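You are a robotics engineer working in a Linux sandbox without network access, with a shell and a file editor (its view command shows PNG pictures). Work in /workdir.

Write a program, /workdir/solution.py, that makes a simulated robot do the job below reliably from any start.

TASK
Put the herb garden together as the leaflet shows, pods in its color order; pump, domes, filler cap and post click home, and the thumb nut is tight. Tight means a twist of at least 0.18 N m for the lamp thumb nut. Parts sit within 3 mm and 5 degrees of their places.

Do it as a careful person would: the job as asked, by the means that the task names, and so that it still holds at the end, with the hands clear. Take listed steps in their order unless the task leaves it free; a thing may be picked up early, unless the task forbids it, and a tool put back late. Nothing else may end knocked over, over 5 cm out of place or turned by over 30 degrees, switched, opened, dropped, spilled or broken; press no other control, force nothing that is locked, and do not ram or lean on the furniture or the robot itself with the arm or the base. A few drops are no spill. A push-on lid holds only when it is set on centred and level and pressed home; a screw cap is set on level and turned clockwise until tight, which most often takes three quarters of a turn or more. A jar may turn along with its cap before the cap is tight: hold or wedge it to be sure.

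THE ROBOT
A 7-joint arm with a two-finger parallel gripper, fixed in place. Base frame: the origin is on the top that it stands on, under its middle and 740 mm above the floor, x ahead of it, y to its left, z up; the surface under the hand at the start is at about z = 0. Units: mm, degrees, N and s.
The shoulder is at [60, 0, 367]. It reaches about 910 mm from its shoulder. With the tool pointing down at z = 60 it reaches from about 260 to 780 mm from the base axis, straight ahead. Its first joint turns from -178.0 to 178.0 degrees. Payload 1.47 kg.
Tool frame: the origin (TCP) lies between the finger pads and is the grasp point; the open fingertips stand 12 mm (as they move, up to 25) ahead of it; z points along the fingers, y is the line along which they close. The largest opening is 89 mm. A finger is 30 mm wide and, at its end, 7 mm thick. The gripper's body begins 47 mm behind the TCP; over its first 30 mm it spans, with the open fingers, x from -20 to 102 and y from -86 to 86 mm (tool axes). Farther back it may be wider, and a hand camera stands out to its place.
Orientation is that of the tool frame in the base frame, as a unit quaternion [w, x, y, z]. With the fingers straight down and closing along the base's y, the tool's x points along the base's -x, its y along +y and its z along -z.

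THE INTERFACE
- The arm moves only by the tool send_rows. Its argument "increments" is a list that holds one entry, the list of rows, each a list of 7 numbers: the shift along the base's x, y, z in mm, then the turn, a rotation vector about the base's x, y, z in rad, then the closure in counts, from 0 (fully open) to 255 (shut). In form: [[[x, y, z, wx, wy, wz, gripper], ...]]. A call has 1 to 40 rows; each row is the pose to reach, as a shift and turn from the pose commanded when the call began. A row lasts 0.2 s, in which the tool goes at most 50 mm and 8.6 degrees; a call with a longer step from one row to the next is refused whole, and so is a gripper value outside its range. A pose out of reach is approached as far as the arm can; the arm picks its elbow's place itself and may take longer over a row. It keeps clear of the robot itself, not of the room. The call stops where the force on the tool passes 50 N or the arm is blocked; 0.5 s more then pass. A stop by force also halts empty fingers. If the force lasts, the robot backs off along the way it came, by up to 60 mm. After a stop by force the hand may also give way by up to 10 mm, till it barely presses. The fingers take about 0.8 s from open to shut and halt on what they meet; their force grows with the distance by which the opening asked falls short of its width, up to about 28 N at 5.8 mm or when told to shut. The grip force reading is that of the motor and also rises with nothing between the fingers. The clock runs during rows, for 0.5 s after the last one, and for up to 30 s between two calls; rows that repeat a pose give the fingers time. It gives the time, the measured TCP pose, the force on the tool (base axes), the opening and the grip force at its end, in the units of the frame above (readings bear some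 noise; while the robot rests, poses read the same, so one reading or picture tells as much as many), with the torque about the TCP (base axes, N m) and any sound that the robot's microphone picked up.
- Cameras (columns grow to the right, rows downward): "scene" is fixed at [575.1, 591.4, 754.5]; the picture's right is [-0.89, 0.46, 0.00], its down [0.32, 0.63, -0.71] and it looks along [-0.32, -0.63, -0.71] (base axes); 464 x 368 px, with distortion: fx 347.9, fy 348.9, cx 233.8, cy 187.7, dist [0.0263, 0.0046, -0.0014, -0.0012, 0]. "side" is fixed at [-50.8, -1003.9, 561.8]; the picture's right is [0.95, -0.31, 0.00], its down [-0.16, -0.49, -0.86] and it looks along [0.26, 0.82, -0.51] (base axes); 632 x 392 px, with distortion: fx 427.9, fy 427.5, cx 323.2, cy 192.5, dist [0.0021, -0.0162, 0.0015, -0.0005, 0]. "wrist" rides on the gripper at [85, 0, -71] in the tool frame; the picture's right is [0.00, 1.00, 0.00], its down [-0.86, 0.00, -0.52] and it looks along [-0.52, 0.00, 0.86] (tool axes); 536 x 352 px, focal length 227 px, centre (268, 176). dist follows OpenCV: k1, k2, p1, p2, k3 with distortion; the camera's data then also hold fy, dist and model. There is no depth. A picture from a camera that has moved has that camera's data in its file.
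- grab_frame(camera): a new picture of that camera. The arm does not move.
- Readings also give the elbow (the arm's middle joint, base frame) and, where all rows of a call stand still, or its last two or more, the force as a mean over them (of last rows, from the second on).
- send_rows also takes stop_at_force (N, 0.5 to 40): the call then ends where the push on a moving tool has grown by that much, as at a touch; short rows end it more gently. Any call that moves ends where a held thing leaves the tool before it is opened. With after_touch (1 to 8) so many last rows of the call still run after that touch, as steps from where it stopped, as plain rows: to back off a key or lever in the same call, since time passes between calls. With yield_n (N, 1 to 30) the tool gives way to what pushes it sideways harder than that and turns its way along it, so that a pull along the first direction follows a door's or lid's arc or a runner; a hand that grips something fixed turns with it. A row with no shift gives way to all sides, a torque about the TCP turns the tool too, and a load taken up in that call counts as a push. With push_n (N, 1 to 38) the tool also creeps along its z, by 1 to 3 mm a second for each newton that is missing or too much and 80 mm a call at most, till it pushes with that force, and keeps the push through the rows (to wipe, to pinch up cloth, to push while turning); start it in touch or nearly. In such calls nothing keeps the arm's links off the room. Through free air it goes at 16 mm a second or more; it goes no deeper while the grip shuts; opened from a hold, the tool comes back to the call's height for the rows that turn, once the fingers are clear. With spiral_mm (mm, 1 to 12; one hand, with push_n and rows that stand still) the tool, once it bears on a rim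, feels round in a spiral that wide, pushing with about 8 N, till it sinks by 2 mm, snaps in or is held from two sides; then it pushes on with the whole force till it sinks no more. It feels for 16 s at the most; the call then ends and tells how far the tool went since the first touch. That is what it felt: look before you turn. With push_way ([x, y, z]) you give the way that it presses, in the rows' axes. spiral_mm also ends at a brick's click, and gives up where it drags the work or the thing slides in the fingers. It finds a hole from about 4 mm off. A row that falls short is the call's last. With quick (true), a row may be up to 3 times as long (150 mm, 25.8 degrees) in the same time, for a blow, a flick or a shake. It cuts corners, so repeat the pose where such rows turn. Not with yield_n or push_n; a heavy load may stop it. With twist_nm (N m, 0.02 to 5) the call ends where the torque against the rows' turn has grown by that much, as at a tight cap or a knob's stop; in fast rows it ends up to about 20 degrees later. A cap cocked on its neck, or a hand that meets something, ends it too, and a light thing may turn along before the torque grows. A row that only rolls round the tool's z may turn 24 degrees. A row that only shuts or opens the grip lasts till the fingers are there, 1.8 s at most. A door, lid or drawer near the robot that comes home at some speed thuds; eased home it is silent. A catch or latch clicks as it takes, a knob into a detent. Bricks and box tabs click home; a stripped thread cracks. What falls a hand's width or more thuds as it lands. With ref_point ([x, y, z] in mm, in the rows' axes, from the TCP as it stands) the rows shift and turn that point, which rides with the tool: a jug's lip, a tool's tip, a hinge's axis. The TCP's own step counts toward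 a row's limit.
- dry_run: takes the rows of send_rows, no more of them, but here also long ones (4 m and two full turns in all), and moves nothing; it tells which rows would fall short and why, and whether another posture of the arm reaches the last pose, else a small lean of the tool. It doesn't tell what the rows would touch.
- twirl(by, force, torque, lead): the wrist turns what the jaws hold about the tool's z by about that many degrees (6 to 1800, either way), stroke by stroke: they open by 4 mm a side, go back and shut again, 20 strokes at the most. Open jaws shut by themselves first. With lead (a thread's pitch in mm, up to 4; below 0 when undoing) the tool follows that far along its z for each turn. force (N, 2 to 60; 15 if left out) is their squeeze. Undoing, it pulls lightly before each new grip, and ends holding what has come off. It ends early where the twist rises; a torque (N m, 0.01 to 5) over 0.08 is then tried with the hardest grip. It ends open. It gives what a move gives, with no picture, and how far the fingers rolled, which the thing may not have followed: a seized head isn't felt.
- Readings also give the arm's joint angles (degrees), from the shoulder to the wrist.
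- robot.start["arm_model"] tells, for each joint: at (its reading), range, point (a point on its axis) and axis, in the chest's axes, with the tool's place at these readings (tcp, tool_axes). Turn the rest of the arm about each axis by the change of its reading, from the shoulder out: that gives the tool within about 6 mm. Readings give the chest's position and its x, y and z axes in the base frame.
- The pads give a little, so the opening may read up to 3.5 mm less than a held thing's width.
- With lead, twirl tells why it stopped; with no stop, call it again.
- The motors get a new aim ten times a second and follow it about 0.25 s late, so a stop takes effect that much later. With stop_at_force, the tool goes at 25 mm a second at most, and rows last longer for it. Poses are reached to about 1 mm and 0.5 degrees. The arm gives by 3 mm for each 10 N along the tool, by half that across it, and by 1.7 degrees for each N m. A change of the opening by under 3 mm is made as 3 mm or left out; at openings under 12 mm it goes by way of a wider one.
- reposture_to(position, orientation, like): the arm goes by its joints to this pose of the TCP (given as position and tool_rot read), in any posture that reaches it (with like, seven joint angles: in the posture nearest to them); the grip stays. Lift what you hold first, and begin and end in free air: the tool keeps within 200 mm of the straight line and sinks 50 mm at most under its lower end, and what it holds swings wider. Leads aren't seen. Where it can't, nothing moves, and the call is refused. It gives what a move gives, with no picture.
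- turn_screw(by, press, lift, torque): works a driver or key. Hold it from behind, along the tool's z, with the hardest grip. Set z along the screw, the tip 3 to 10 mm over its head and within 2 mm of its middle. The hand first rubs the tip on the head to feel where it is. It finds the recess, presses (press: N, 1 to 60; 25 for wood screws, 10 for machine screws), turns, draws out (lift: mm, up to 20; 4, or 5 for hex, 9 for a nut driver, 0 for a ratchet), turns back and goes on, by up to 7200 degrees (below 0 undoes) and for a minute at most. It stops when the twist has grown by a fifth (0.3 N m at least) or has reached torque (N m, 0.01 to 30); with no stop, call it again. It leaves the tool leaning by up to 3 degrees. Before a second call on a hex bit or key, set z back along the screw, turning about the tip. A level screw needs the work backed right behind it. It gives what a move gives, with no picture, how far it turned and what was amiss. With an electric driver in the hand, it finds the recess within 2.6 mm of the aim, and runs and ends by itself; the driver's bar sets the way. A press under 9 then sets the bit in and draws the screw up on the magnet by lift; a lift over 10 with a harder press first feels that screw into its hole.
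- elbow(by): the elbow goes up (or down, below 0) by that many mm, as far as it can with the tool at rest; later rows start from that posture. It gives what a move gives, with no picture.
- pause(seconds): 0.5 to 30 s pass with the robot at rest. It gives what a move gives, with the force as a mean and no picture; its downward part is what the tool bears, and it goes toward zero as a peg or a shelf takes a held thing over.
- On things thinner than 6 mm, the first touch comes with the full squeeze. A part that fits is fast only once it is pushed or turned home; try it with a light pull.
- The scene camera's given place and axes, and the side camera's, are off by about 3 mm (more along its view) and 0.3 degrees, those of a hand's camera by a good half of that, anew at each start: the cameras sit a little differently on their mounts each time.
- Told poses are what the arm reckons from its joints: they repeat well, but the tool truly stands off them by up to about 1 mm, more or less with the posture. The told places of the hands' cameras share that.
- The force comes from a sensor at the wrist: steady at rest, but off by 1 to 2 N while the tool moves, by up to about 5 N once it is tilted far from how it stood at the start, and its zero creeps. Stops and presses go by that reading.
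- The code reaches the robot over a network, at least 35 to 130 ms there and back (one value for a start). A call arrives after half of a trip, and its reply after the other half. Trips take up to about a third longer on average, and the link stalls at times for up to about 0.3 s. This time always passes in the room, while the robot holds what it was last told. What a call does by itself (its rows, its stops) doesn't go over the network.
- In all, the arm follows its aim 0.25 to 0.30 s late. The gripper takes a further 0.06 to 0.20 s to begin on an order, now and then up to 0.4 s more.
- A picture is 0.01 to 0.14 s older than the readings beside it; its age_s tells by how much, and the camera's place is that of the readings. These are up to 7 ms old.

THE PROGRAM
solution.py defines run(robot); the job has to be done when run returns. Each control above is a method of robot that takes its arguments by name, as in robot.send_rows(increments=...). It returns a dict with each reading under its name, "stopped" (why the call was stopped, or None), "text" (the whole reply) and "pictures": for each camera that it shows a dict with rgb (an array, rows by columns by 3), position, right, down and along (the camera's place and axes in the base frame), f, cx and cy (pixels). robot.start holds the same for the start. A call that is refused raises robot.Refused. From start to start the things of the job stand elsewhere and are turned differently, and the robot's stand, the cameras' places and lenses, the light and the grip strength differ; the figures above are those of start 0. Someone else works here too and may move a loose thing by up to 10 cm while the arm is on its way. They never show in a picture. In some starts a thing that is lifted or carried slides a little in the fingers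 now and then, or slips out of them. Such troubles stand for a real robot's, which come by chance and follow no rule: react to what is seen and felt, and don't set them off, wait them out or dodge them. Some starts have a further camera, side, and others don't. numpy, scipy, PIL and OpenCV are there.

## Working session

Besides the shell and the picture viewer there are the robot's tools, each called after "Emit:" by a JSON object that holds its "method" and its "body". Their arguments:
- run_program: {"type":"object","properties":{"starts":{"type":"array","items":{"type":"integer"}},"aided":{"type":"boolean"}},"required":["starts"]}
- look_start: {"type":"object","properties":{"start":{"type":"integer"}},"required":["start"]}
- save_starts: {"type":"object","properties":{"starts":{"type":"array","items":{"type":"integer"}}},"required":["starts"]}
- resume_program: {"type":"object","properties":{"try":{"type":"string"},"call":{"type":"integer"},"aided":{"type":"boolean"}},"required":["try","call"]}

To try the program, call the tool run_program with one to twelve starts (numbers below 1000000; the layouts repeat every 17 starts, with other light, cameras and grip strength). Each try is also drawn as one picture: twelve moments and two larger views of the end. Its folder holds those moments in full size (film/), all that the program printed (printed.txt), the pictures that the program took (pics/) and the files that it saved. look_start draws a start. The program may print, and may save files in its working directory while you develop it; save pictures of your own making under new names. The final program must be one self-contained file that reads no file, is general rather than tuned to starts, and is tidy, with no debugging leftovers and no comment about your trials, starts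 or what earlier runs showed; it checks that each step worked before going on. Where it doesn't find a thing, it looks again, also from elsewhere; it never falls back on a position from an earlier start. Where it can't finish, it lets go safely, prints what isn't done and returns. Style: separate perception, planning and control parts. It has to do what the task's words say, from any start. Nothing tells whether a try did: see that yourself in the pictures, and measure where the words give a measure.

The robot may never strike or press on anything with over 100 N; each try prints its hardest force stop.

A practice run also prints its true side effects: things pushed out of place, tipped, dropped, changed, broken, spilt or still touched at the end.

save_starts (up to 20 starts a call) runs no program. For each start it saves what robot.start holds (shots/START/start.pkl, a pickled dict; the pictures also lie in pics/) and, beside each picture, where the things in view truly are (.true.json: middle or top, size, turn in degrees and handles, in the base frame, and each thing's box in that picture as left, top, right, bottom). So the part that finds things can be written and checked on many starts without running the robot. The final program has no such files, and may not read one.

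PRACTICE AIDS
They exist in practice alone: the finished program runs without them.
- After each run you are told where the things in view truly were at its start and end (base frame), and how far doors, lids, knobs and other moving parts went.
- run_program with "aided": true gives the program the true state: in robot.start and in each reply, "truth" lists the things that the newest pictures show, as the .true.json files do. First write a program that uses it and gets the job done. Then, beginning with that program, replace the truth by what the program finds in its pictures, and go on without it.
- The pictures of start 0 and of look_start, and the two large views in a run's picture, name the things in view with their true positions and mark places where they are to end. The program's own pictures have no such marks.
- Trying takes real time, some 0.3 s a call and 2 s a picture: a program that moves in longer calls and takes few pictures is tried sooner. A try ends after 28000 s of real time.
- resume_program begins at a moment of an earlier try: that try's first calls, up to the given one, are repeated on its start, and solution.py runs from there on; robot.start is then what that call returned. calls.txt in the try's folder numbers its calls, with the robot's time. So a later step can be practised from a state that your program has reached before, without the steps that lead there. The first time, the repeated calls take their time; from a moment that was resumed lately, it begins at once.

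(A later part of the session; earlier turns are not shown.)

```bash
cd /workdir; cat src/a_head.py src/b_geom.py
```

```text
"""Assembles the herb garden kit as its leaflet shows.

Parts of this file:
  1. geometry    poses and the shapes of the kit's parts
  2. perception  finding and measuring parts in the hand camera's pictures
  3. planning    arm kinematics, collision checks, choice of grasps and views
  4. control     moves, grips and guarded pushes
  5. job         the leaflet's steps, each with its check

Units are mm and N; angles are in degrees unless a name says otherwise.
A pose is a 4 x 4 matrix in the robot's base frame.
"""
import functools
import heapq
import itertools

import cv2
import numpy as np
from scipy.spatial.transform import Rotation


# =============================================================================
# 1. Geometry
# =============================================================================

UP = np.array([0.0, 0.0, 1.0])


def turn(axis, degrees):
    """Rotation matrix about one of the axes 'x', 'y', 'z'."""
    c, s = np.cos(np.radians(degrees)), np.sin(np.radians(degrees))
    i, j = {"x": (1, 2), "y": (2, 0), "z": (0, 1)}[axis]
    rot = np.eye(3)
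    rot[i, i], rot[i, j], rot[j, i], rot[j, j] = c, -s, s, c
    return rot


def pose(place=(0, 0, 0), rot=None):
    out = np.eye(4)
    out[:3, 3] = place
    if rot is not None:
        out[:3, :3] = rot
    return out


def upright(x, y, z=0.0, yaw=0.0):
    return pose((x, y, z), turn("z", yaw))


def inverse(frame):
    return pose(-frame[:3, :3].T @ frame[:3, 3], frame[:3, :3].T)


def carry(frame, points):
    """Points given in a frame, expressed in that frame's parent."""
    return np.asarray(points, float) @ frame[:3, :3].T + frame[:3, 3]


def shifted(frame, by):
    return pose(frame[:3, 3] + by, frame[:3, :3])


def raised(frame, height):
    return shifted(frame, height * UP)


def nudge(twist):
    """Small motion from three shifts (mm) and a rotation vector (degrees)."""
    return pose(twist[:3], cv2.Rodrigues(np.radians(np.asarray(twist[3:6], float)))[0])


def rotvec(rot):
    return Rotation.from_matrix(rot).as_rotvec()


def yaw_of(frame):
    return float(np.degrees(np.arctan2(frame[1, 0], frame[0, 0])))


def lean_of(frame):
    return float(np.degrees(np.arccos(np.clip(frame[2, 2], -1, 1))))


def wrap(angle, period=360.0):
    return (angle + period / 2) % period - period / 2


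def unit(vectors):
    return vectors / np.maximum(np.linalg.norm(vectors, axis=-1, keepdims=True), 1e-9)


def apart(a, b):
    """Level distance between two poses."""
    return float(np.linalg.norm(a[:2, 3] - b[:2, 3]))


def span(low, high, step):
    """Evenly spaced values from low to high, at most a step apart."""
    return np.linspace(low, high, int(np.ceil((high - low) / step - 1e-9)) + 1)


class Shape:
    """A thing's model: solids that hide and block, and edges that show in pictures."""

    def __init__(self):
        self.boxes = []     # (middle, half sizes, paint)
        self.cones = []     # (x, y, r0, z0, r1, z1, paint), upright frustums
        self.limbs = []     # the cones whose outline counts as an edge
        self.fillets = []   # (radius, z, rounding), the rounded rims of tops about the z axis
        self.bores = []     # (x, y, radius, z), mouths of holes
        self.points = np.zeros((0, 3))
        self.tangents = np.zeros((0, 3))
        self.backs = np.zeros((0, 3))   # an edge shows only while the face with this normal is turned away
        self.paint = None

    def painted(self, paint):
        """Sets the paint of the solids that follow."""
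        self.paint = paint
        return self

    def box(self, length, width, z0, z1, x=0.0, y=0.0):
        self.boxes.append((np.array([x, y, (z0 + z1) / 2]), np.array([length, width, z1 - z0]) / 2, self.paint))
        return self

    def cone(self, r0, z0, r1, z1, x=0.0, y=0.0, limb=0):
        self.cones.append((x, y, r0, z0, r1, z1, self.paint))
        if limb:
            self.limbs.append((x, y, r0, z0, r1, z1, limb))
        return self

    def fillet(self, radius, z, rounding):
        self.fillets.append((radius, z, rounding))
        return self

    def bore(self, radius, z, x=0.0, y=0.0):
        self.bores.append((x, y, radius, z))
        return self

    def edge(self, points, tangents, back=(0, 0, 0)):
        self.points = np.vstack([self.points, points])
        self.tangents = np.vstack([self.tangents, np.broadcast_to(tangents, points.shape)])
        self.backs = np.vstack([self.backs, np.broadcast_to(back, points.shape)])
        return self

    def line(self, a, b, count=8, back=(0, 0, 0)):
        a, b = np.array(a, float), np.array(b, float)
        along = 0.08 + 0.84 * (np.arange(count)[:, None] + 0.5) / count
        return self.edge(a + along * (b - a), unit(b - a), back)

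    def frame(self, length, width, z, x=0.0, y=0.0, counts=(5, 5), contour=0):
        """The four edges of a level rectangle. With a contour of 1 (a top's rim) or -1 (a hollow's rim) they
        count only where they stand against what is behind them."""
        a, b = length / 2, width / 2
        for s in (-1, 1):
            self.line((x - a, y + s * b, z), (x + a, y + s * b, z), counts[0], (0, s * contour, 0))
            self.line((x + s * a, y - b, z), (x + s * a, y + b, z), counts[1], (s * contour, 0, 0))
        return self

    def corners(self, length, width, z0, z1, x=0.0, y=0.0, count=4):
        """The four upright edges of a box."""
        for a, b in itertools.product((-length / 2, length / 2), (-width / 2, width / 2)):
            self.line((x + a, y + b, z0), (x + a, y + b, z1), count)
        return self

    def ring(self, radius, z, x=0.0, y=0.0, count=32):
        angle = 2 * np.pi * (np.arange(count) + 0.5) / count
        c, s, zero = np.cos(angle), np.sin(angle), np.zeros(count)
        return self.edge(np.c_[x + radius * c, y + radius * s, zero + z], np.c_[-s, c, zero])

    def outline(self, eye):
        """Edge points and tangents for an eye at the given place in the thing's frame."""
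        showing = ((eye - self.points) * self.backs).sum(axis=1) <= 0
        points, tangents = [self.points[showing]], [self.tangents[showing]]
        for x, y, r0, z0, r1, z1, count in self.limbs:
            away = max(np.hypot(eye[0] - x, eye[1] - y), 1e-6)
            cosine = (r0 + (r1 - r0) / (z1 - z0) * (eye[2] - z0)) / away
            along = (np.arange(count)[:, None] + 0.5) / count
            for side in (-1, 1) if abs(cosine) < 1 else ():
                angle = np.arctan2(eye[1] - y, eye[0] - x) + side * np.arccos(cosine)
                c, s = np.cos(angle), np.sin(angle)
                a, b = np.array([x + r0 * c, y + r0 * s, z0]), np.array([x + r1 * c, y + r1 * s, z1])
                points.append(a + along * (b - a))
                tangents.append(np.tile(unit(b - a), (count, 1)))
        for radius, z, rounding in self.fillets:
            angle = np.radians(np.arange(0, 360, 7.5))
            outward = np.c_[np.cos(angle), np.sin(angle), 0 * angle]
            across, above = outward @ eye - (radius - rounding), eye[2] - (z - rounding)
            for side in (-1, 1):
                slope = wrap(np.arctan2(above, across) + side * np.arccos(rounding / np.hypot(across, above)), 2 * np.pi)
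                normals = np.cos(slope)[:, None] * outward + np.sin(slope)[:, None] * UP
                rim = (radius - rounding) * outward + (z - rounding) * UP + rounding * normals
                real = (slope > 0) & (slope < np.pi / 2)
                points.append(rim[real])
                tangents.append(unit(np.cross(normals, eye - rim))[real])
        return np.vstack(points), np.vstack(tangents)

    def skin(self, step):
        """Points on the solids' surfaces, about a step apart, and the paint of each."""
        patches = []
        for middle, half, paint in self.boxes:
            grid = np.stack(np.meshgrid(*(span(-h, h, step) for h in half)), axis=-1).reshape(-1, 3)
            patches.append((middle + grid[(np.abs(grid) > half - 1e-6).any(axis=1)], paint))
        for x, y, r0, z0, r1, z1, paint in self.cones:
            levels = span(z0, z1, step)
            circles = list(zip(np.interp(levels, (z0, z1), (r0, r1)), levels))
            circles += [(r, z) for rim, z in ((r0, z0), (r1, z1)) for r in span(0, rim, step)[:-1]]
            for radius, z in circles:
                angle = span(0, 2 * np.pi, min(step / max(radius, 1e-6), 0.8))[:-1] if radius else np.zeros(1)
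                patches.append((np.c_[x + radius * np.cos(angle), y + radius * np.sin(angle), z + 0 * angle], paint))
        points = np.vstack([patch for patch, _ in patches])
        paints = np.array([paint for patch, paint in patches for _ in patch], object)
        outside = self.distance(points) > -0.3
        return points[outside], paints[outside]

    def hides(self, points, eye, grow=-0.3):
        """Which of the points (in the thing's frame) this shape hides from the eye."""
        way = eye - points
        way = np.where(np.abs(way) < 1e-9, 1e-9, way)
        hidden = np.zeros(len(points), bool)
        for middle, half, _ in self.boxes:
            a, b = (middle - half - grow - points) / way, (middle + half + grow - points) / way
            first, last = np.minimum(a, b).max(axis=1), np.maximum(a, b).min(axis=1)
            hidden |= np.maximum(first, 0) < np.minimum(last, 1)
        for x, y, r0, z0, r1, z1, _ in self.cones:
            a, b = (z0 - grow - points[:, 2]) / way[:, 2], (z1 + grow - points[:, 2]) / way[:, 2]
            first, last = np.maximum(np.minimum(a, b), 0), np.minimum(np.maximum(a, b), 1)
            slope = (r1 - r0) / (z1 - z0)
            radius, widen = r0 + grow + slope * (points[:, 2] - z0), slope * way[:, 2]
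            off = points[:, :2] - (x, y)
            square = (way[:, :2] ** 2).sum(axis=1) - widen ** 2
            linear = (off * way[:, :2]).sum(axis=1) - radius * widen
            rest = (off ** 2).sum(axis=1) - radius ** 2
            deepest = np.clip(-linear / np.where(np.abs(square) < 1e-9, 1e-9, square), first, last)
            for t in (first, last, deepest):
                hidden |= (first < last) & (square * t * t + 2 * linear * t + rest < 0)
        return hidden

    def distance(self, points):
        """Distance of points (in the thing's frame) from the solids, below 0 inside."""
        beyond = [np.abs(points - middle) - half for middle, half, _ in self.boxes]
        for x, y, r0, z0, r1, z1, _ in self.cones:
            radius = np.interp(points[:, 2], (z0, z1), (r0, r1))
            beyond.append(np.c_[np.hypot(points[:, 0] - x, points[:, 1] - y) - radius,
                                np.abs(points[:, 2] - (z0 + z1) / 2) - (z1 - z0) / 2])
        return np.min([np.linalg.norm(np.maximum(out, 0), axis=1) + np.minimum(out.max(axis=1), 0)
                       for out in beyond], axis=0)

    def bounds(self):
        """Lowest and highest corner of the box round all solids."""
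        corners = [middle + s * half for middle, half, _ in self.boxes for s in (-1, 1)]
        for x, y, r0, z0, r1, z1, _ in self.cones:
            r = max(r0, r1)
            corners += [(x - r, y - r, z0), (x + r, y + r, z1)]
        return np.min(corners, axis=0), np.max(corners, axis=0)
```

```bash
cd /workdir; cat src/b_kit.py
```

```text
class Kind:
    """A sort of thing: its shape, its symmetry, and where the fingers may take it.

    period  turn about its z after which it looks the same (0 if it is round)
    bands   (heading, width, x, y, lowest, highest): the jaws close to that width across that
            heading, on the line x, y between those heights
    rests   its poses at rest on a level top, the proper one first
    """

    def __init__(self, name, shape, period=360, bands=(), stance=np.eye(4)):
        self.name, self.shape, self.period, self.bands, self.rests = name, shape, period, bands, [stance]
        self.low, self.high = shape.bounds()
        self.middle = (self.low + self.high) / 2
        self.radius = float(np.linalg.norm(self.high - self.low)) / 2

    def skin(self):
        return self.shape.skin(np.clip(self.radius / 8, 5, 14))[0]

    def spins(self):
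        """The turns about its z that leave it the same."""
        return [upright(0, 0, 0, yaw) for yaw in np.arange(0, 360, self.period or 15)]


class Thing:
    """A thing of some kind at some pose."""

    def __init__(self, kind, frame):
        self.kind, self.pose = kind, frame

    @property
    def middle(self):
        return carry(self.pose, self.kind.middle)

    def distance(self, points):
        return self.kind.shape.distance(carry(inverse(self.pose), points))

    def hides(self, points, eye, grow=-0.3):
        back = inverse(self.pose)
        return self.kind.shape.hides(carry(back, points), carry(back, eye), grow)


POD_PLACES = (-108.0, -36.0, 36.0, 108.0)
POD_ROW, FRONT_ROW, SOCKET = 22.0, -35.0, 81.0
POLE = np.array([-110.0, 175.0])
POD_COLOURS = ("green", "purple", "yellow", "red")


def tank_shape():
    shape = Shape().painted("white").box(307, 126, 0, 11).box(32, 32, 0, 86, y=SOCKET).bore(10, 86, y=SOCKET)
    for s in (-1, 1):
        shape.box(309, 4, 3, 87.3, y=s * 63).box(4, 129, 3, 87.3, x=s * 153)
    shape.painted(None)
    for s in (-1, 1):
        for length, width, x, y, counts in ((39, 2.8, 0, s * 20.1 - 5, (5, 0)), (2.8, 23.4, s * 28, -5, (0, 4))):
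            shape.box(length, width, 11, 15.9, x, y).frame(length, width, 15.9, x, y, counts, contour=1)
            shape.frame(length, width, 11, x, y, counts, contour=-1)
        shape.line((s * 59.7, -65.3, 25.7), (s * 59.7, -65.3, 54.4), 5)
        shape.line((-60, -65.3, 40 + s * 14.4), (60, -65.3, 40 + s * 14.4), 10)
    shape.frame(310.2, 130.2, 87.3, counts=(24, 12), contour=1).frame(302, 122.1, 87.3, counts=(24, 12), contour=-1)
    shape.frame(306, 125.6, 0, counts=(12, 0), contour=-1).corners(32, 32, 0, 86, y=SOCKET)
    return shape.frame(32, 32, 86, y=SOCKET, contour=1).frame(20.6, 20.6, 86, y=SOCKET)


def deck_shape():
    shape = Shape().painted("grey").box(310, 130, 9, 13).box(60, 12, 13, 35, y=FRONT_ROW)
    shape.painted(None).box(300, 120, 0, 9)
    for x, y, radius in [(x, POD_ROW, 18.7) for x in POD_PLACES] + [(-108, FRONT_ROW, 6.8), (108, FRONT_ROW, 11.1)]:
        shape.bore(radius, 13, x, y).ring(radius, 13, x, y, count=int(radius + 8))
    return shape.frame(310, 130, 13, counts=(24, 12)).frame(59, 11, 35, y=FRONT_ROW, counts=(6, 2))


def lamp_shape():
    shape = Shape().painted("white").box(260, 48, 0, 16, y=-59).box(24, 20, 0, 16, y=-25.5).box(32, 32, 0, 24)
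    shape.frame(259, 47, 15.5, y=-59, counts=(16, 6)).frame(259, 47, 0.5, y=-59, counts=(16, 6))
    return shape.bore(7, 24).frame(32, 32, 24).frame(15, 15, 24, counts=(4, 4)).frame(32, 32, 0).corners(32, 32, 0, 24)


def pump_shape():
    shape = Shape().painted("dark").box(52, 36, 0, 29).box(49, 33, 0, 30)
    shape.frame(51.2, 35.4, 29.4, counts=(10, 8)).frame(51.2, 35.4, 0.8, counts=(10, 8)).corners(51, 35, 0, 29)
    return shape.painted("teal").cone(4.3, 30, 4.3, 40, limb=2).ring(4.2, 40, count=12)


def basket_shape():
    shape = Shape().painted("black").cone(14, 0, 18, 42, limb=8).cone(24.5, 42, 24.5, 45).cone(20, 45, 20, 57, limb=3)
    return shape.ring(14, 0).ring(24.5, 42, count=40).ring(24.5, 45, count=40).ring(19.4, 57.3).ring(16.8, 57.5)


def pod_shape(colour):
    shape = Shape().painted("brown").cone(11, 0, 14, 50, limb=10).ring(10.8, 0)
    return shape.painted(colour).cone(15, 50, 15, 64, limb=4).ring(15, 50).ring(15, 64)


def dome_shape():
    shape = Shape().painted("sky").cone(23.5, 0, 23.5, 25.5, limb=8).cone(23.5, 25.5, 20, 33.5).cone(20, 33.5, 12, 36.9)
    return shape.fillet(23.5, 37, 11.5).ring(23.6, 0, count=48).ring(23.6, 4.2, count=48)


def cap_shape():
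    shape = Shape().painted("blue").cone(10.5, 0, 10.5, 8.6, limb=2).cone(16, 8.6, 16, 21.8, limb=4)
    return shape.cone(16, 21.8, 14.2, 24).ring(10.5, 0, count=20).ring(16, 8.6).ring(16, 21.8).ring(14.2, 24)


def gauge_shape():
    shape = Shape().cone(4, 0, 7, 8).cone(11.1, 60.5, 11.1, 63).painted("white").cone(7, 8, 7, 60.5, limb=10)
    shape.ring(7, 8, count=20).ring(11.1, 61, count=24).ring(11.1, 63, count=16).ring(6.3, 98.5, count=20)
    for z in (72, 81, 90):
        shape.ring(6.3, z, count=10)
    return shape.painted("orange").cone(6.3, 63, 6.3, 98.5, limb=6)


def nut_shape():
    shape = Shape().painted("grey").cone(15, 0, 15, 18.7, limb=4).cone(15, 18.7, 12.1, 22)
    return shape.ring(15, 0).ring(15, 18.7).ring(12.1, 22).ring(4.6, 0, count=16)


def post_shape():
    shape = Shape().box(20, 20, 0, 166.5).box(14, 14, 167.5, 190.4)
    shape.painted("sky").box(20, 20, 166.5, 167.5).box(14, 14, 190.4, 191.4).cone(3.8, 191.4, 3.8, 203.5, limb=2)
    shape.corners(19.5, 19.5, 0, 167.5, count=12).frame(19.5, 19.5, 167.5).frame(19.5, 19.5, 0, counts=(10, 10))
    return shape.corners(13.5, 13.5, 167.5, 191.6).frame(13.5, 13.5, 191.6, counts=(4, 4)).ring(3, 204, count=12)


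def holder_shape():
    shape = Shape().box(120, 60, 0, 38, x=30).box(36, 36, 38, 62)
    shape.frame(120, 60, 38, x=30, counts=(12, 8)).frame(120, 60, 0, x=30, counts=(12, 8))
    return shape.corners(120, 60, 0, 38, x=30).frame(36, 36, 62).corners(36, 36, 38, 62, count=3)


def rack_shape():
    shape = Shape().box(232, 48, 0, 30)
    for x in RACK_PLACES:
        shape.ring(13, 30, x, count=20).bore(13, 30, x)
    return shape.frame(232, 48, 30, counts=(16, 5)).frame(232, 48, 0, counts=(16, 5))


def stand_shape():
    """The robot's own plate, foot, column and pole."""
    shape = Shape().box(280, 350, 58, 100, y=45).cone(130, 0, 130, 22).cone(100, 22, 100, 58)
    return shape.cone(66, 100, 66, 430, x=60).cone(30, 100, 30, 1200, *POLE)


def fingertip(opening):
    """How far the fingertips stand ahead of the TCP."""
    return float(np.sqrt(55 ** 2 - (opening / 2 - 9) ** 2) - 30)


@functools.lru_cache(maxsize=None)
def gripper_kind(opening):
    """The gripper and its camera in the tool's frame, for an opening in whole mm."""
    shape, tip, inner = Shape(), fingertip(opening), opening / 2
    knuckle = max(inner + 42, 62)
    for s in (-1, 1):
        shape.box(30, 7.5, tip - 16, tip, y=s * (inner + 3.75)).box(30, 10, tip - 40, tip - 16, y=s * (inner + 5))
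        shape.box(24, 22, tip - 62, tip - 38, y=s * (inner + 13)).box(20, 26, -66, tip - 58, y=s * (inner + 19))
    shape.box(18, 2 * knuckle, -80, -52).box(48, 104, -77, -47, x=3).box(74, 104, -150, -77)
    shape.box(24, 40, -125, -80, x=-46).box(50, 40, -112, -84, x=55)
    return Kind("gripper", shape.box(36, 42, -105, -60, x=94))


def open_fingers_shape():
    """The edges of the fully open fingers that stand out against the background, in the tool's frame."""
    shape = Shape().box(74, 104, -150, -77)
    for s in (-1, 1):
        shape.line((-14, s * 44.2, -22), (-14, s * 44.2, 6)).line((-11, s * 44.45, 11), (9, s * 44.45, 11))
        shape.line((14, s * 53.65, -26), (14, s * 53.65, -8)).line((14, s * 47.3, 12), (14, s * 51, 12), 5)
    return shape


RACK_PLACES = (-88.5, -29.5, 29.5, 88.5)
RACK_FLOOR, GAUGE_FROM_POST = 5.0, 65.0
LEAFLET_SIZE = (422.0, 302.0)

TANK = Kind("tank", tank_shape())
DECK = Kind("deck", deck_shape(), bands=[(heading, 12, 0, FRONT_ROW, 16, 35) for heading in (0, 180)])
LAMP = Kind("lamp", lamp_shape(), bands=[(heading, 32, 0, 0, 4, 24) for heading in (90, 270)])
PUMP = Kind("pump", pump_shape(), 180, [(0, 36, 0, 0, 15, 30), (90, 52, 0, 0, 12, 30)],
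            [(0, 36, 0, 0, 4, 24), (90, 52, 0, 0, 4, 24)], [("x", 90), ("y", 90), ("x", 145)])
BASKET = Kind("basket", basket_shape(), 0, [(0, 40, 0, 0, 46.5, 57)], [(0, 34, 0, 0, 12, 30)], [("y", 76), ("y", 180)])
PODS = {colour: Kind(colour + " pod", pod_shape(colour), 0, [(0, 30, 0, 0, 54.5, 64)], [(0, 27, 0, 0, 20, 40)],
                     [("y", 85.4), ("y", 180)]) for colour in POD_COLOURS}
DOME = Kind("dome", dome_shape(), 0, [(0, 47, 0, 0, 6, 24)], [], [("y", 90), ("y", 180)])
CAP = Kind("filler cap", cap_shape(), 0, [(0, 32, 0, 0, 10.5, 22)], [], [("y", 90), ("y", 180)])
NUT = Kind("thumb nut", nut_shape(), 0, [(0, 30, 0, 0, 4, 18)], [], [("y", 90), ("y", 180)])
GAUGE = Kind("gauge", gauge_shape(), 0, [(0, 15, 0, 0, 74, 98)], [], [("y", 85.5)], upright(0, 0, 8))
POST = Kind("post", post_shape(), 90, [(0, 20, 0, 0, 144, 167)], [(0, 20, 0, 0, 95, 120)], [("y", 90)], upright(0, 0, 42))
HOLDER = Kind("holder", holder_shape())
RACK = Kind("rack", rack_shape(), 180)
RACK_HOLE = Kind("hole", Shape().painted("hole").cone(13, 29.5, 13, 30).ring(13, 30), 0)
LEAFLET = Kind("leaflet", Shape().painted("print").box(*LEAFLET_SIZE, -3, 0).frame(*LEAFLET_SIZE, 0, counts=(30, 24)),
               stance=pose((0, 0, 134.5), turn("x", 60)))
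LEAFLET_PROP = Kind("leaflet's prop", Shape().box(LEAFLET_SIZE[0], 45, 0, 266, y=97).box(LEAFLET_SIZE[0], 75, 0, 130, y=38))
WALL = Kind("wall", Shape().box(4000, 200, -100, 1500, y=100))
OPEN_FINGERS = Kind("fingers", open_fingers_shape())
STAND = Kind("stand", stand_shape())
TABLE = Kind("table", Shape().box(4000, 4000, -100, 0))

# How many there are of each kind.
KIT = {LEAFLET: 1, TANK: 1, DECK: 1, LAMP: 1, PUMP: 1, BASKET: 4, **{pod: 1 for pod in PODS.values()},
       DOME: 4, CAP: 1, NUT: 1, GAUGE: 1, POST: 1, RACK: 1, HOLDER: 1}
LARGE, SMALL = (LEAFLET, TANK, DECK, LAMP), (PUMP, BASKET, *PODS.values(), DOME, CAP, NUT)

# Where the leaflet's fifth panel draws the pods' caps, on the sheet.
LEAFLET_PODS = np.array([(-169.0, 5.0, 0), (-155.3, 0.3, 0), (-141.6, -4.4, 0), (-127.9, -9.1, 0)])
```

```bash
cd /workdir; cat src/c_perc.py
```

```text
# =============================================================================
# 2. Perception
# =============================================================================

# Each paint's range of hue (None: neutral), saturation and brightness.
PAINTS = {
    "white": (None, (-1, 0.17), (0.36, 2)),
    "grey": (None, (-1, 0.19), (0.11, 0.58)),
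    "dark": (None, (-1, 0.24), (0.05, 0.42)),
    "black": (None, (-1, 0.42), (-1, 0.21)),
    "metal": (None, (-1, 0.28), (0.15, 2)),
    "brown": (None, (-1, 2), (-1, 0.27)),
    "hole": (None, (-1, 2), (-1, 0.3)),
    "wood": ((24, 43), (0.3, 0.78), (0.1, 2)),
    "sky": ((160, 228), (0.05, 0.42), (0.36, 2)),
    "blue": ((205, 240), (0.45, 2), (0.12, 2)),
    "teal": ((155, 196), (0.3, 2), (0.12, 2)),
    "green": ((95, 148), (0.33, 2), (0.15, 2)),
    "purple": ((252, 310), (0.27, 2), (0.15, 2)),
    "yellow": ((43, 66), (0.58, 2), (0.25, 2)),
    "red": ((-14, 14), (0.42, 2), (0.2, 2)),
    "orange": ((14, 31), (0.63, 2), (0.25, 2)),
}
WOOD_TINT = np.array([1.29, 1.0, 0.64])


def within(values, low, high, softness):
    """1 well inside a range, 0 well outside of it."""
    return np.clip(np.minimum(values - low, high - values) / (2 * softness) + 0.5, 0, 1)


def paint_map(rgb, paint):
    """How well each pixel of a picture (values 0 to 1) fits a paint."""
    if paint == "print":    # white with fine lines all over it
        paper = paint_map(rgb, "white")
        lines = cv2.morphologyEx(rgb[..., 1], cv2.MORPH_BLACKHAT, np.ones((5, 5), np.uint8)) > 0.06
        inked = cv2.GaussianBlur(np.float32(lines) * cv2.dilate(paper, np.ones((5, 5), np.uint8)), (0, 0), 14)
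        return np.minimum(inked / 0.05, 1) * np.minimum(2 * cv2.GaussianBlur(paper, (0, 0), 4), 1)
    hue, saturation, value = cv2.split(cv2.cvtColor(rgb, cv2.COLOR_RGB2HSV))
    saturation = saturation * value / (value + 0.03)
    hues, saturations, values = PAINTS[paint]
    if hues is None:    # shade is bluish, so a cool tint counts for less
        fit, saturation = 1.0, saturation * (1 - 0.55 * within(hue, 150, 260, 15))
    else:
        half = (hues[1] - hues[0]) / 2
        fit = within(wrap(hue - hues[0] - half), -half, half, 3)
    return fit * within(saturation, *saturations, 0.04) * within(value, *values, 0.04)


class Mount:
    """What is learnt about the hand camera: how it sits against what it is told to, and its colour balance."""

    def __init__(self):
        self.error = np.zeros(6)
        self.balance = np.ones(3, np.float32)

    def balance_on_wood(self, pictures):
        """Takes the colour cast out, by the wooden top that fills much of the pictures."""
        pixels = np.vstack([np.asarray(picture["rgb"], np.float32)[::4, ::4].reshape(-1, 3) for picture in pictures])
        hue, saturation, value = cv2.cvtColor(pixels[None], cv2.COLOR_RGB2HSV)[0].T
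        wood = pixels[(hue > 15) & (hue < 50) & (saturation > 0.35) & (value > 50)]
        if len(wood) > 500:
            self.balance = np.clip(WOOD_TINT / np.median(wood / wood[:, 1:2], axis=0), 0.8, 1.25).astype(np.float32)


class View:
    """One picture of the hand camera, with the gripper as it stood."""

    def __init__(self, picture, tool, opening, mount):
        axes = np.c_[picture["right"], picture["down"], picture["along"]]
        self.told = pose(picture["position"], Rotation.from_matrix(axes).as_matrix())
        self.focal, self.centre = picture["f"], np.array([picture["cx"], picture["cy"]]) - 0.5
        self.rgb = np.minimum(np.asarray(picture["rgb"], np.float32) / 255 * mount.balance, 1)
        self.lab = cv2.GaussianBlur(cv2.cvtColor(self.rgb, cv2.COLOR_RGB2Lab), (0, 0), 0.6)
        self.size = np.array(self.rgb.shape[1::-1])
        self.tool, self.mount = tool, mount
        self.gripper = Thing(gripper_kind(round(opening)), tool)
        self.framed = np.zeros(self.rgb.shape[:2], bool)
        self.framed[2:-16, 2:-2] = True
        self.open = self.framed & ~self._covered()
        self.maps = {}

    @property
    def camera(self):
        return self.told @ nudge(self.mount.error)

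    @property
    def eye(self):
        return self.camera[:3, 3]

    def _covered(self):
        """Mask of the pixels that show the gripper."""
        width, height = self.size
        columns, rows = np.meshgrid(np.arange(0, width, 2) + 0.5, np.arange(0, height, 2) + 0.5)
        rays = np.c_[(np.c_[columns.ravel(), rows.ravel()] - self.centre) / self.focal, np.ones(rows.size)]
        back = inverse(self.tool) @ self.camera
        covered = self.gripper.kind.shape.hides(carry(back, 400 * rays), carry(back, 25 * rays), 1.0)
        return cv2.resize(covered.reshape(rows.shape).astype(np.uint8), (width, height), None, 0, 0, 0).astype(bool)

    def project(self, points):
        camera = self.camera
        local = (np.asarray(points) - camera[:3, 3]) @ camera[:3, :3]
        return self.focal * local[..., :2] / np.maximum(local[..., 2:], 1e-3) + self.centre

    def index(self, points):
        """Row and column of the pixels that show the points; those outside fall on the masked border."""
        pixels = np.clip(self.project(points) + 0.5, 0, self.size - 1).astype(np.int32)
        return pixels[..., 1], pixels[..., 0]

    def shows(self, points):
        return self.open[self.index(points)]

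    def fit_of(self, paints):
        """How well each pixel fits any of the paints; 0 where the gripper is."""
        if paints not in self.maps:
            self.maps[paints] = np.max([paint_map(self.rgb, paint) for paint in paints], axis=0) * self.open
        return self.maps[paints]

    def sample(self, image, pixels):
        pixels = pixels.astype(np.float32)
        return cv2.remap(image, pixels[..., 0], pixels[..., 1], cv2.INTER_CUBIC, borderMode=cv2.BORDER_REPLICATE)


# ---- Measuring a pose by edges ----------------------------------------------

def hidden_by(things, target, points, eye):
    """Which of the points on a target some of the things hide from the eye."""
    hidden = np.zeros(len(points), bool)
    way = target.middle - eye
    for thing in things:
        nearest = eye + np.clip((thing.middle - eye) @ way / (way @ way), 0, 1) * way
        if np.linalg.norm(thing.middle - nearest) < thing.kind.radius + target.kind.radius:
            hidden |= thing.hides(points, eye, -0.3 if thing is target else 0.3)
    return hidden


class Edges:
    """A thing's edge points as one view should show them, and the picture's edges near each."""

    def __init__(self, view, thing, others, on_gripper=False):
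        camera = view.camera
        eye = camera[:3, 3]
        points, tangents = thing.kind.shape.outline(carry(inverse(thing.pose), eye))
        points, tangents = carry(thing.pose, points), tangents @ thing.pose[:3, :3].T
        depth = (points - eye) @ camera[:3, 2]
        along = view.project(points + tangents) - view.project(points)
        keep = (depth > 30) & (np.linalg.norm(along, axis=1) * depth > 0.25 * view.focal)
        keep &= view.framed[view.index(points)]
        if not on_gripper:
            behind = keep & ~view.shows(points)
            keep[behind] = (depth[behind] < 135) & ~view.gripper.hides(points[behind], eye, -1.5)
        keep[keep] = ~hidden_by([thing, *(other for other in others if other is not thing)], thing, points[keep], eye)
        self.view, self.points, self.tangents = view, points[keep], tangents[keep]
        self.pixels, self.along = view.project(self.points), unit(along[keep])
        self.normals = np.c_[-self.along[:, 1], self.along[:, 0]]
        local = np.c_[view.focal * self.normals, -(self.normals * (self.pixels - view.centre)).sum(axis=1)]
        self.slopes = (local / depth[keep, None]) @ camera[:3, :3].T

    def gains(self, frame):
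        """Pixels that each point moves across its edge for each mm and degree along and about a frame's axes."""
        moments = np.cross(self.points - frame[:3, 3], self.slopes)
        return np.c_[self.slopes @ frame[:3, :3], np.radians(moments @ frame[:3, :3])]

    def marks(self, reach):
        """Offsets (pixels) and strengths (0 to 1) of the picture's edges across each point."""
        steps = np.arange(-reach - 1, reach + 1.1, 0.5)
        if not len(self.points):
            return np.zeros((2, 0, len(steps) - 4))
        line = self.pixels[:, None] + steps[:, None] * self.normals[:, None]
        left, middle, right = (self.view.sample(self.view.lab, line + s * self.along[:, None]) for s in (-1, 0, 1))
        mean = (left + middle + right) / 3
        across = np.linalg.norm(mean[:, 2:] - mean[:, :-2], axis=2)
        along = np.linalg.norm(right - left, axis=2)[:, 2:-2] / 2
        before, here, after = across[:, :-2], across[:, 1:-1] + 1e-6, across[:, 2:]
        offsets = steps[2:-2] + 0.25 * np.clip((after - before) / np.maximum(2 * here - before - after, 1e-6), -1, 1)
        strongest = cv2.dilate(here, np.ones((1, 11), np.uint8))
        strength = here ** 2 / (here ** 2 + 2.0 ** 2) * np.clip(1 - (along / here) ** 2, 0, 1)
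        strength *= np.minimum(2.5 * here / strongest, 1) ** 2
        return offsets, strength * ((here >= after) & (here > before))


def nearest_marks(edges, width):
    """Offset and weight of the picture's edge that each point belongs to."""
    offsets, strengths = (np.vstack(part) for part in zip(*(e.marks(3) for e in edges)))
    weights = strengths * np.exp(-0.5 * (offsets / width) ** 2)
    best = np.arange(len(weights)), weights.argmax(axis=1)
    return offsets[best], weights[best]


def best_shift(edges, frame, doubt):
    """Tries a grid of motions within the doubt; gives the one that lies best on edges and the grid's steps."""
    gains = np.vstack([e.gains(frame) for e in edges])
    gain = np.sqrt((gains ** 2).mean(axis=0)) * 1.5
    counts = np.minimum(np.floor(gain * doubt / 0.8), 8).astype(int)
    counts[np.argsort(gain * doubt)[:3]] = 0
    steps = doubt / np.maximum(counts, 1)
    grid = np.array(list(itertools.product(*(np.arange(-n, n + 1) for n in counts)))) * steps
    moves = grid @ gains.T
    reach = int(min(np.abs(moves).max() + 2, 40))
    width = max(0.7, 0.5 * (gain * steps * (counts > 0)).max())
    strengths = np.vstack([e.marks(reach)[1] for e in edges])
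    spread = np.zeros_like(strengths)
    for shift in range(-int(5 * width), int(5 * width) + 1):
        spread = np.maximum(spread, np.roll(strengths, shift, axis=1) * np.exp(-0.5 * (shift / 2 / width) ** 2))
    columns = np.clip(np.round(2 * (moves + reach)), 0, spread.shape[1] - 1).astype(int)
    scores = spread[np.arange(len(gains)), columns].mean(axis=1)
    scores -= 0.02 * ((grid / np.maximum(doubt, 1e-9)) ** 2).sum(axis=1)
    return grid[scores.argmax()], np.where(counts > 0, steps, doubt), width


class Fit:
    """How a model lies on the pictures: the share of its edge points that met an edge, their number, and
    how far (mm) the frame's origin may be off."""

    def __init__(self, support=0.0, count=0, spread=np.inf):
        self.support, self.count, self.spread = support, count, spread


def align(things, views, others, frame, doubt):
    """Moves a rigid group of things onto the pictures' edges.

    doubt tells how far (mm, degrees) the group may be off along and about the frame's axes.
    """
    doubt, moved = np.array(doubt, float), np.zeros(6)
    starts = [thing.pose for thing in things]

    def edges_after(motion):
        for thing, start in zip(things, starts):
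            thing.pose = frame @ nudge(motion) @ inverse(frame) @ start
        return [Edges(view, thing, [*things, *others]) for view in views for thing in things]

    left, width = doubt, np.inf
    for _ in range(3):
        edges = edges_after(moved)
        if sum(len(e.points) for e in edges) < 8:
            return Fit()
        if width > 0.7:
            shift, left, width = best_shift(edges, frame @ pose(moved[:3]), left)
            moved = moved + shift
    stiffness = np.diag((0.6 / np.maximum(doubt, 1e-4)) ** 2)
    for width in (1.2, 0.8, 0.6):
        edges = edges_after(moved)
        if sum(len(e.points) for e in edges) < 8:
            return Fit()
        gains = np.vstack([e.gains(frame @ pose(moved[:3])) for e in edges])
        offsets, weights = nearest_marks(edges, width)
        normal = gains.T @ (gains * weights[:, None]) + stiffness
        moved = moved + np.linalg.solve(normal, gains.T @ (weights * offsets) - stiffness @ moved)
    edges_after(moved)
    return Fit(weights.mean(), len(weights), 0.5 * np.sqrt(np.linalg.eigvalsh(np.linalg.inv(normal)[:3, :3]).max()))


def likeness_of(thing, view):
    """A kind that has just those edges of a thing that a view shows, exactly where it shows them, in the tool's frame."""
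    edges, shape = Edges(view, thing, []), Shape().box(0, 0, 0, 0)
    offsets, weights = nearest_marks([edges], 1.0)
    points = edges.points + edges.slopes * (offsets / (edges.slopes ** 2).sum(axis=1))[:, None]
    shape.edge(carry(inverse(view.tool), points[weights > 0.25]), edges.tangents[weights > 0.25] @ view.tool[:3, :3])
    return Kind(thing.kind.name, shape)


def level_frame(thing):
    return pose(thing.middle)


def level_doubt(thing, shift, degrees):
    """Doubt about a thing that rests on something level; a standing round one has no turn to find."""
    spins = thing.kind.period == 0 and abs(thing.pose[2, 2]) > 0.9
    return shift, shift, 0, 0, 0, 0 if spins else degrees


def calibrate(mount, things, views, others):
    """Finds the camera's mounting error from the open fingers and from things that many views show."""
    prior = np.r_[0.2 / np.array([2, 2, 2.5, 0.25, 0.25, 0.25]), np.full(3 * len(things), 0.02)]
    for width, finger_width in ((2.5, 0), (1.5, 0), (1.0, 0), (0.7, 0), (0.7, 2), (0.6, 1.2), (0.6, 0.8), (0.6, 0.6)):
        sights = [(Edges(view, thing, others), width, number) for number, thing in enumerate(things) for view in views]
        if finger_width:
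            sights += [(Edges(view, Thing(OPEN_FINGERS, view.tool), [], True), finger_width, None) for view in views[::2]]
        normal, pull = np.diag(prior ** 2), -prior ** 2 * np.r_[mount.error, np.zeros(3 * len(things))]
        for edges, reach, number in sights:
            gains = np.zeros((len(edges.points), len(prior)))
            gains[:, :6] = -edges.gains(edges.view.camera)
            if number is not None:
                gains[:, 6 + 3 * number:9 + 3 * number] = edges.gains(level_frame(things[number]))[:, (0, 1, 5)]
            offsets, weights = nearest_marks([edges], reach)
            normal, pull = normal + gains.T @ (gains * weights[:, None]), pull + gains.T @ (weights * offsets)
        step = np.linalg.solve(normal, pull)
        mount.error = mount.error + step[:6]
        for thing, (x, y, yaw) in zip(things, step[6:].reshape(-1, 3)):
            frame = level_frame(thing)
            thing.pose = frame @ upright(x, y, 0, yaw) @ inverse(frame) @ thing.pose


# ---- Finding things by their paint ------------------------------------------

def painted_part(kind):
    """The kind with its painted solids only."""
    shape = Shape()
    shape.boxes = [box for box in kind.shape.boxes if box[-1]]
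    shape.cones = [cone for cone in kind.shape.cones if cone[-1]]
    return Kind(kind.name, shape)


class Template:
    """A kind at rest, with its middle over the origin: spots that show its paints, and spots round it that don't."""

    def __init__(self, kind, rest):
        painted, rng = painted_part(kind), np.random.default_rng(0)
        middle = carry(rest, painted.middle)
        self.kind, self.rest = kind, shifted(rest, (-middle[0], -middle[1], 0))
        self.middle, self.radius = np.array([0, 0, middle[2]]), painted.radius
        self.period = kind.period if abs(rest[2, 2]) > 0.99 else 360
        thing = Thing(painted, self.rest)
        points, paints = painted.shape.skin(np.clip(self.radius / 16, 2.5, 9))
        keep = np.ones(len(points), bool)
        for x, y, radius, _ in kind.shape.bores:
            keep &= np.hypot(points[:, 0] - x, points[:, 1] - y) > radius + 2
        points, paints = carry(self.rest, points[keep]), paints[keep]
        nudges = 1.2 * np.array([(1, 0, 0), (-1, 0, 0), (0, 1, 0), (0, -1, 0)])
        on_top = ~thing.hides(points, 1e5 * UP) & np.all([self._over(thing, points + n) for n in nudges], axis=0)

        def some(spots, count):
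            return spots[rng.permutation(len(spots))[:count]]

        tops = [paint for paint in sorted(set(paints[on_top])) if (paints[on_top] == paint).sum() > 1]
        self.paints = tuple(sorted(set(paints)))
        self.groups = [((paint,), some(points[on_top & (paints == paint)], 30), 0.55 / len(tops)) for paint in tops]
        self.groups.append((self.paints, some(self.middle + 0.9 * (points - self.middle), 40), 0.45))
        margin = max(9, self.radius / 8)
        around = points[rng.integers(len(points), size=3000)] + rng.uniform(-margin, margin, (3000, 3)) * (1, 1, 0)
        around = around[(thing.distance(around) > 0.4 * margin) & ~self._over(thing, around)]
        slants = [turn("z", heading) @ (250, 0, 500) for heading in range(0, 360, 45)]
        backed = np.sum([thing.hides(around - slant, around + slant) for slant in slants], axis=0)
        around = around[backed <= np.median(backed)]
        self.groups.append((tuple(tops), some(around, 50), -0.6))
        if kind.shape.bores:
            mouths = carry(self.rest, [(x, y, z) for x, y, _, z in kind.shape.bores])
            rims = [(x, y, z) + (radius + 3) * turn("z", heading)[:, 0]
                    for x, y, radius, z in kind.shape.bores for heading in range(0, 360, 60)]
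            self.groups += [(tuple(tops), mouths, -0.25), (tuple(tops), carry(self.rest, rims), 0.25)]
        self.width = float(np.ptp(points[:, :2], axis=0).min())

    @staticmethod
    def _over(thing, points):
        """Which points lie over or under the thing."""
        return thing.hides(points * (1, 1, 0) - 5 * UP, 1e5 * UP, 0.0)

    def pose_at(self, place, yaw):
        return pose(place, turn("z", yaw)) @ self.rest

    def sights(self, places, views, others):
        """For each view: the places at which it may show the thing, and how much it counts there."""
        result, middles = [], places + self.middle
        for view in views:
            eye = view.eye
            if self.radius > 60:
                near = unit(middles - eye) @ view.camera[:3, 2] > 0.5
            else:
                near = view.shows(middles)
                for thing in others:
                    near[near] = ~thing.hides(middles[near], eye)
            if near.any():
                result.append((view, near, (300 / np.linalg.norm(middles[near] - eye, axis=1)) ** 3))
        return result

    def match(self, places, yaw, sights, groups=None):
        """How well the views' colours fit the thing at each of the places; about 0.8 for a true one."""
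        score = np.zeros(len(places))
        for paints, spots, share in groups or self.groups:
            fitting, shown = np.full(len(places), 0.005 if share < 0 else 0.0), np.full(len(places), 0.01)
            for view, near, weight in sights:
                index = view.index(places[near, None] + spots @ turn("z", yaw).T)
                fitting[near] += weight * view.fit_of(paints)[index].mean(axis=1)
                shown[near] += weight * view.open[index].mean(axis=1)
            score += share * fitting / shown
        return score

    def proposals(self, views, others, places, step, count):
        """The best matches among a grid of places, as (match, pose)."""
        core = self.middle + 0.2 * self.width * np.array([(1, 0, 0), (-1, 0, 0), (0, 1, 0), (0, -1, 0), (0, 0, 0)])
        places = places[self.match(places, 0, self.sights(places, views, []), [(self.paints, core, 1.0)]) > 0.25]
        sights = self.sights(places, views, others)
        turn_step = float(np.clip(np.degrees(1.6 * step / self.radius), 6, 20))
        yaws = np.arange(0, self.period or 1, turn_step)
        matches = np.array([self.match(places, yaw, sights) for yaw in yaws])
        found = []
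        while matches.size and len(found) < count and matches.max() > 0.2:
            row, column = np.unravel_index(matches.argmax(), matches.shape)
            found.append(self._sharpen(places[column], yaws[row], step, turn_step, views, others))
            close = np.linalg.norm(places - places[column], axis=1) < 0.6 * self.width
            matches[np.ix_(np.abs(wrap(yaws - yaws[row], self.period or 360)) < 40, close)] = 0
        return found

    def _sharpen(self, place, yaw, step, turn_step, views, others):
        shifts = np.linspace(-step, step, 5)
        places = place + np.array([(x, y, 0) for x in shifts for y in shifts])
        sights = self.sights(places, views, others)
        yaws = yaw + np.linspace(-turn_step, turn_step, 5) if self.period else [0.0]
        matches = np.array([self.match(places, one, sights) for one in yaws])
        row, column = np.unravel_index(matches.argmax(), matches.shape)
        return matches.max(), self.pose_at(places[column], yaws[row])


@functools.lru_cache(maxsize=None)
def template_of(kind, rest=0):
    return Template(kind, kind.rests[rest])


class Sighting:
    """A thing that the pictures may show, and how good the evidence is."""

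    def __init__(self, thing, match, fit):
        self.thing, self.match, self.fit = thing, match, fit
        self.score = match + fit.support


def grid_of(centre, radius, step):
    """Level grid of places round a centre."""
    line = span(-radius, radius, step)
    grid = np.stack(np.meshgrid(line, line, [0.0]), axis=-1).reshape(-1, 3)
    return centre + grid[np.hypot(grid[:, 0], grid[:, 1]) <= radius]


def views_of(thing, views):
    return [view for view in views if view.shows(carry(thing.pose, thing.kind.skin[::7])).any()]


def search(template, views, others, centre, radius, count=3, allowed=None):
    """Sightings of a kind at rest within a radius of a centre, best first."""
    step = float(np.clip(template.width / 8, 3.5, 16))
    places = grid_of(np.asarray(centre, float), radius, step)
    if allowed is not None:
        places = places[allowed(places)]
    sightings = []
    for match, frame in template.proposals(views, others, places, step, count):
        thing = Thing(template.kind, frame)
        doubt = level_doubt(thing, max(1.5 * step, template.radius / 5), 8)
        sightings.append(Sighting(thing, match, align([thing], views_of(thing, views), others, level_frame(thing), doubt)))
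    return sorted(sightings, key=lambda sighting: -sighting.score)
```

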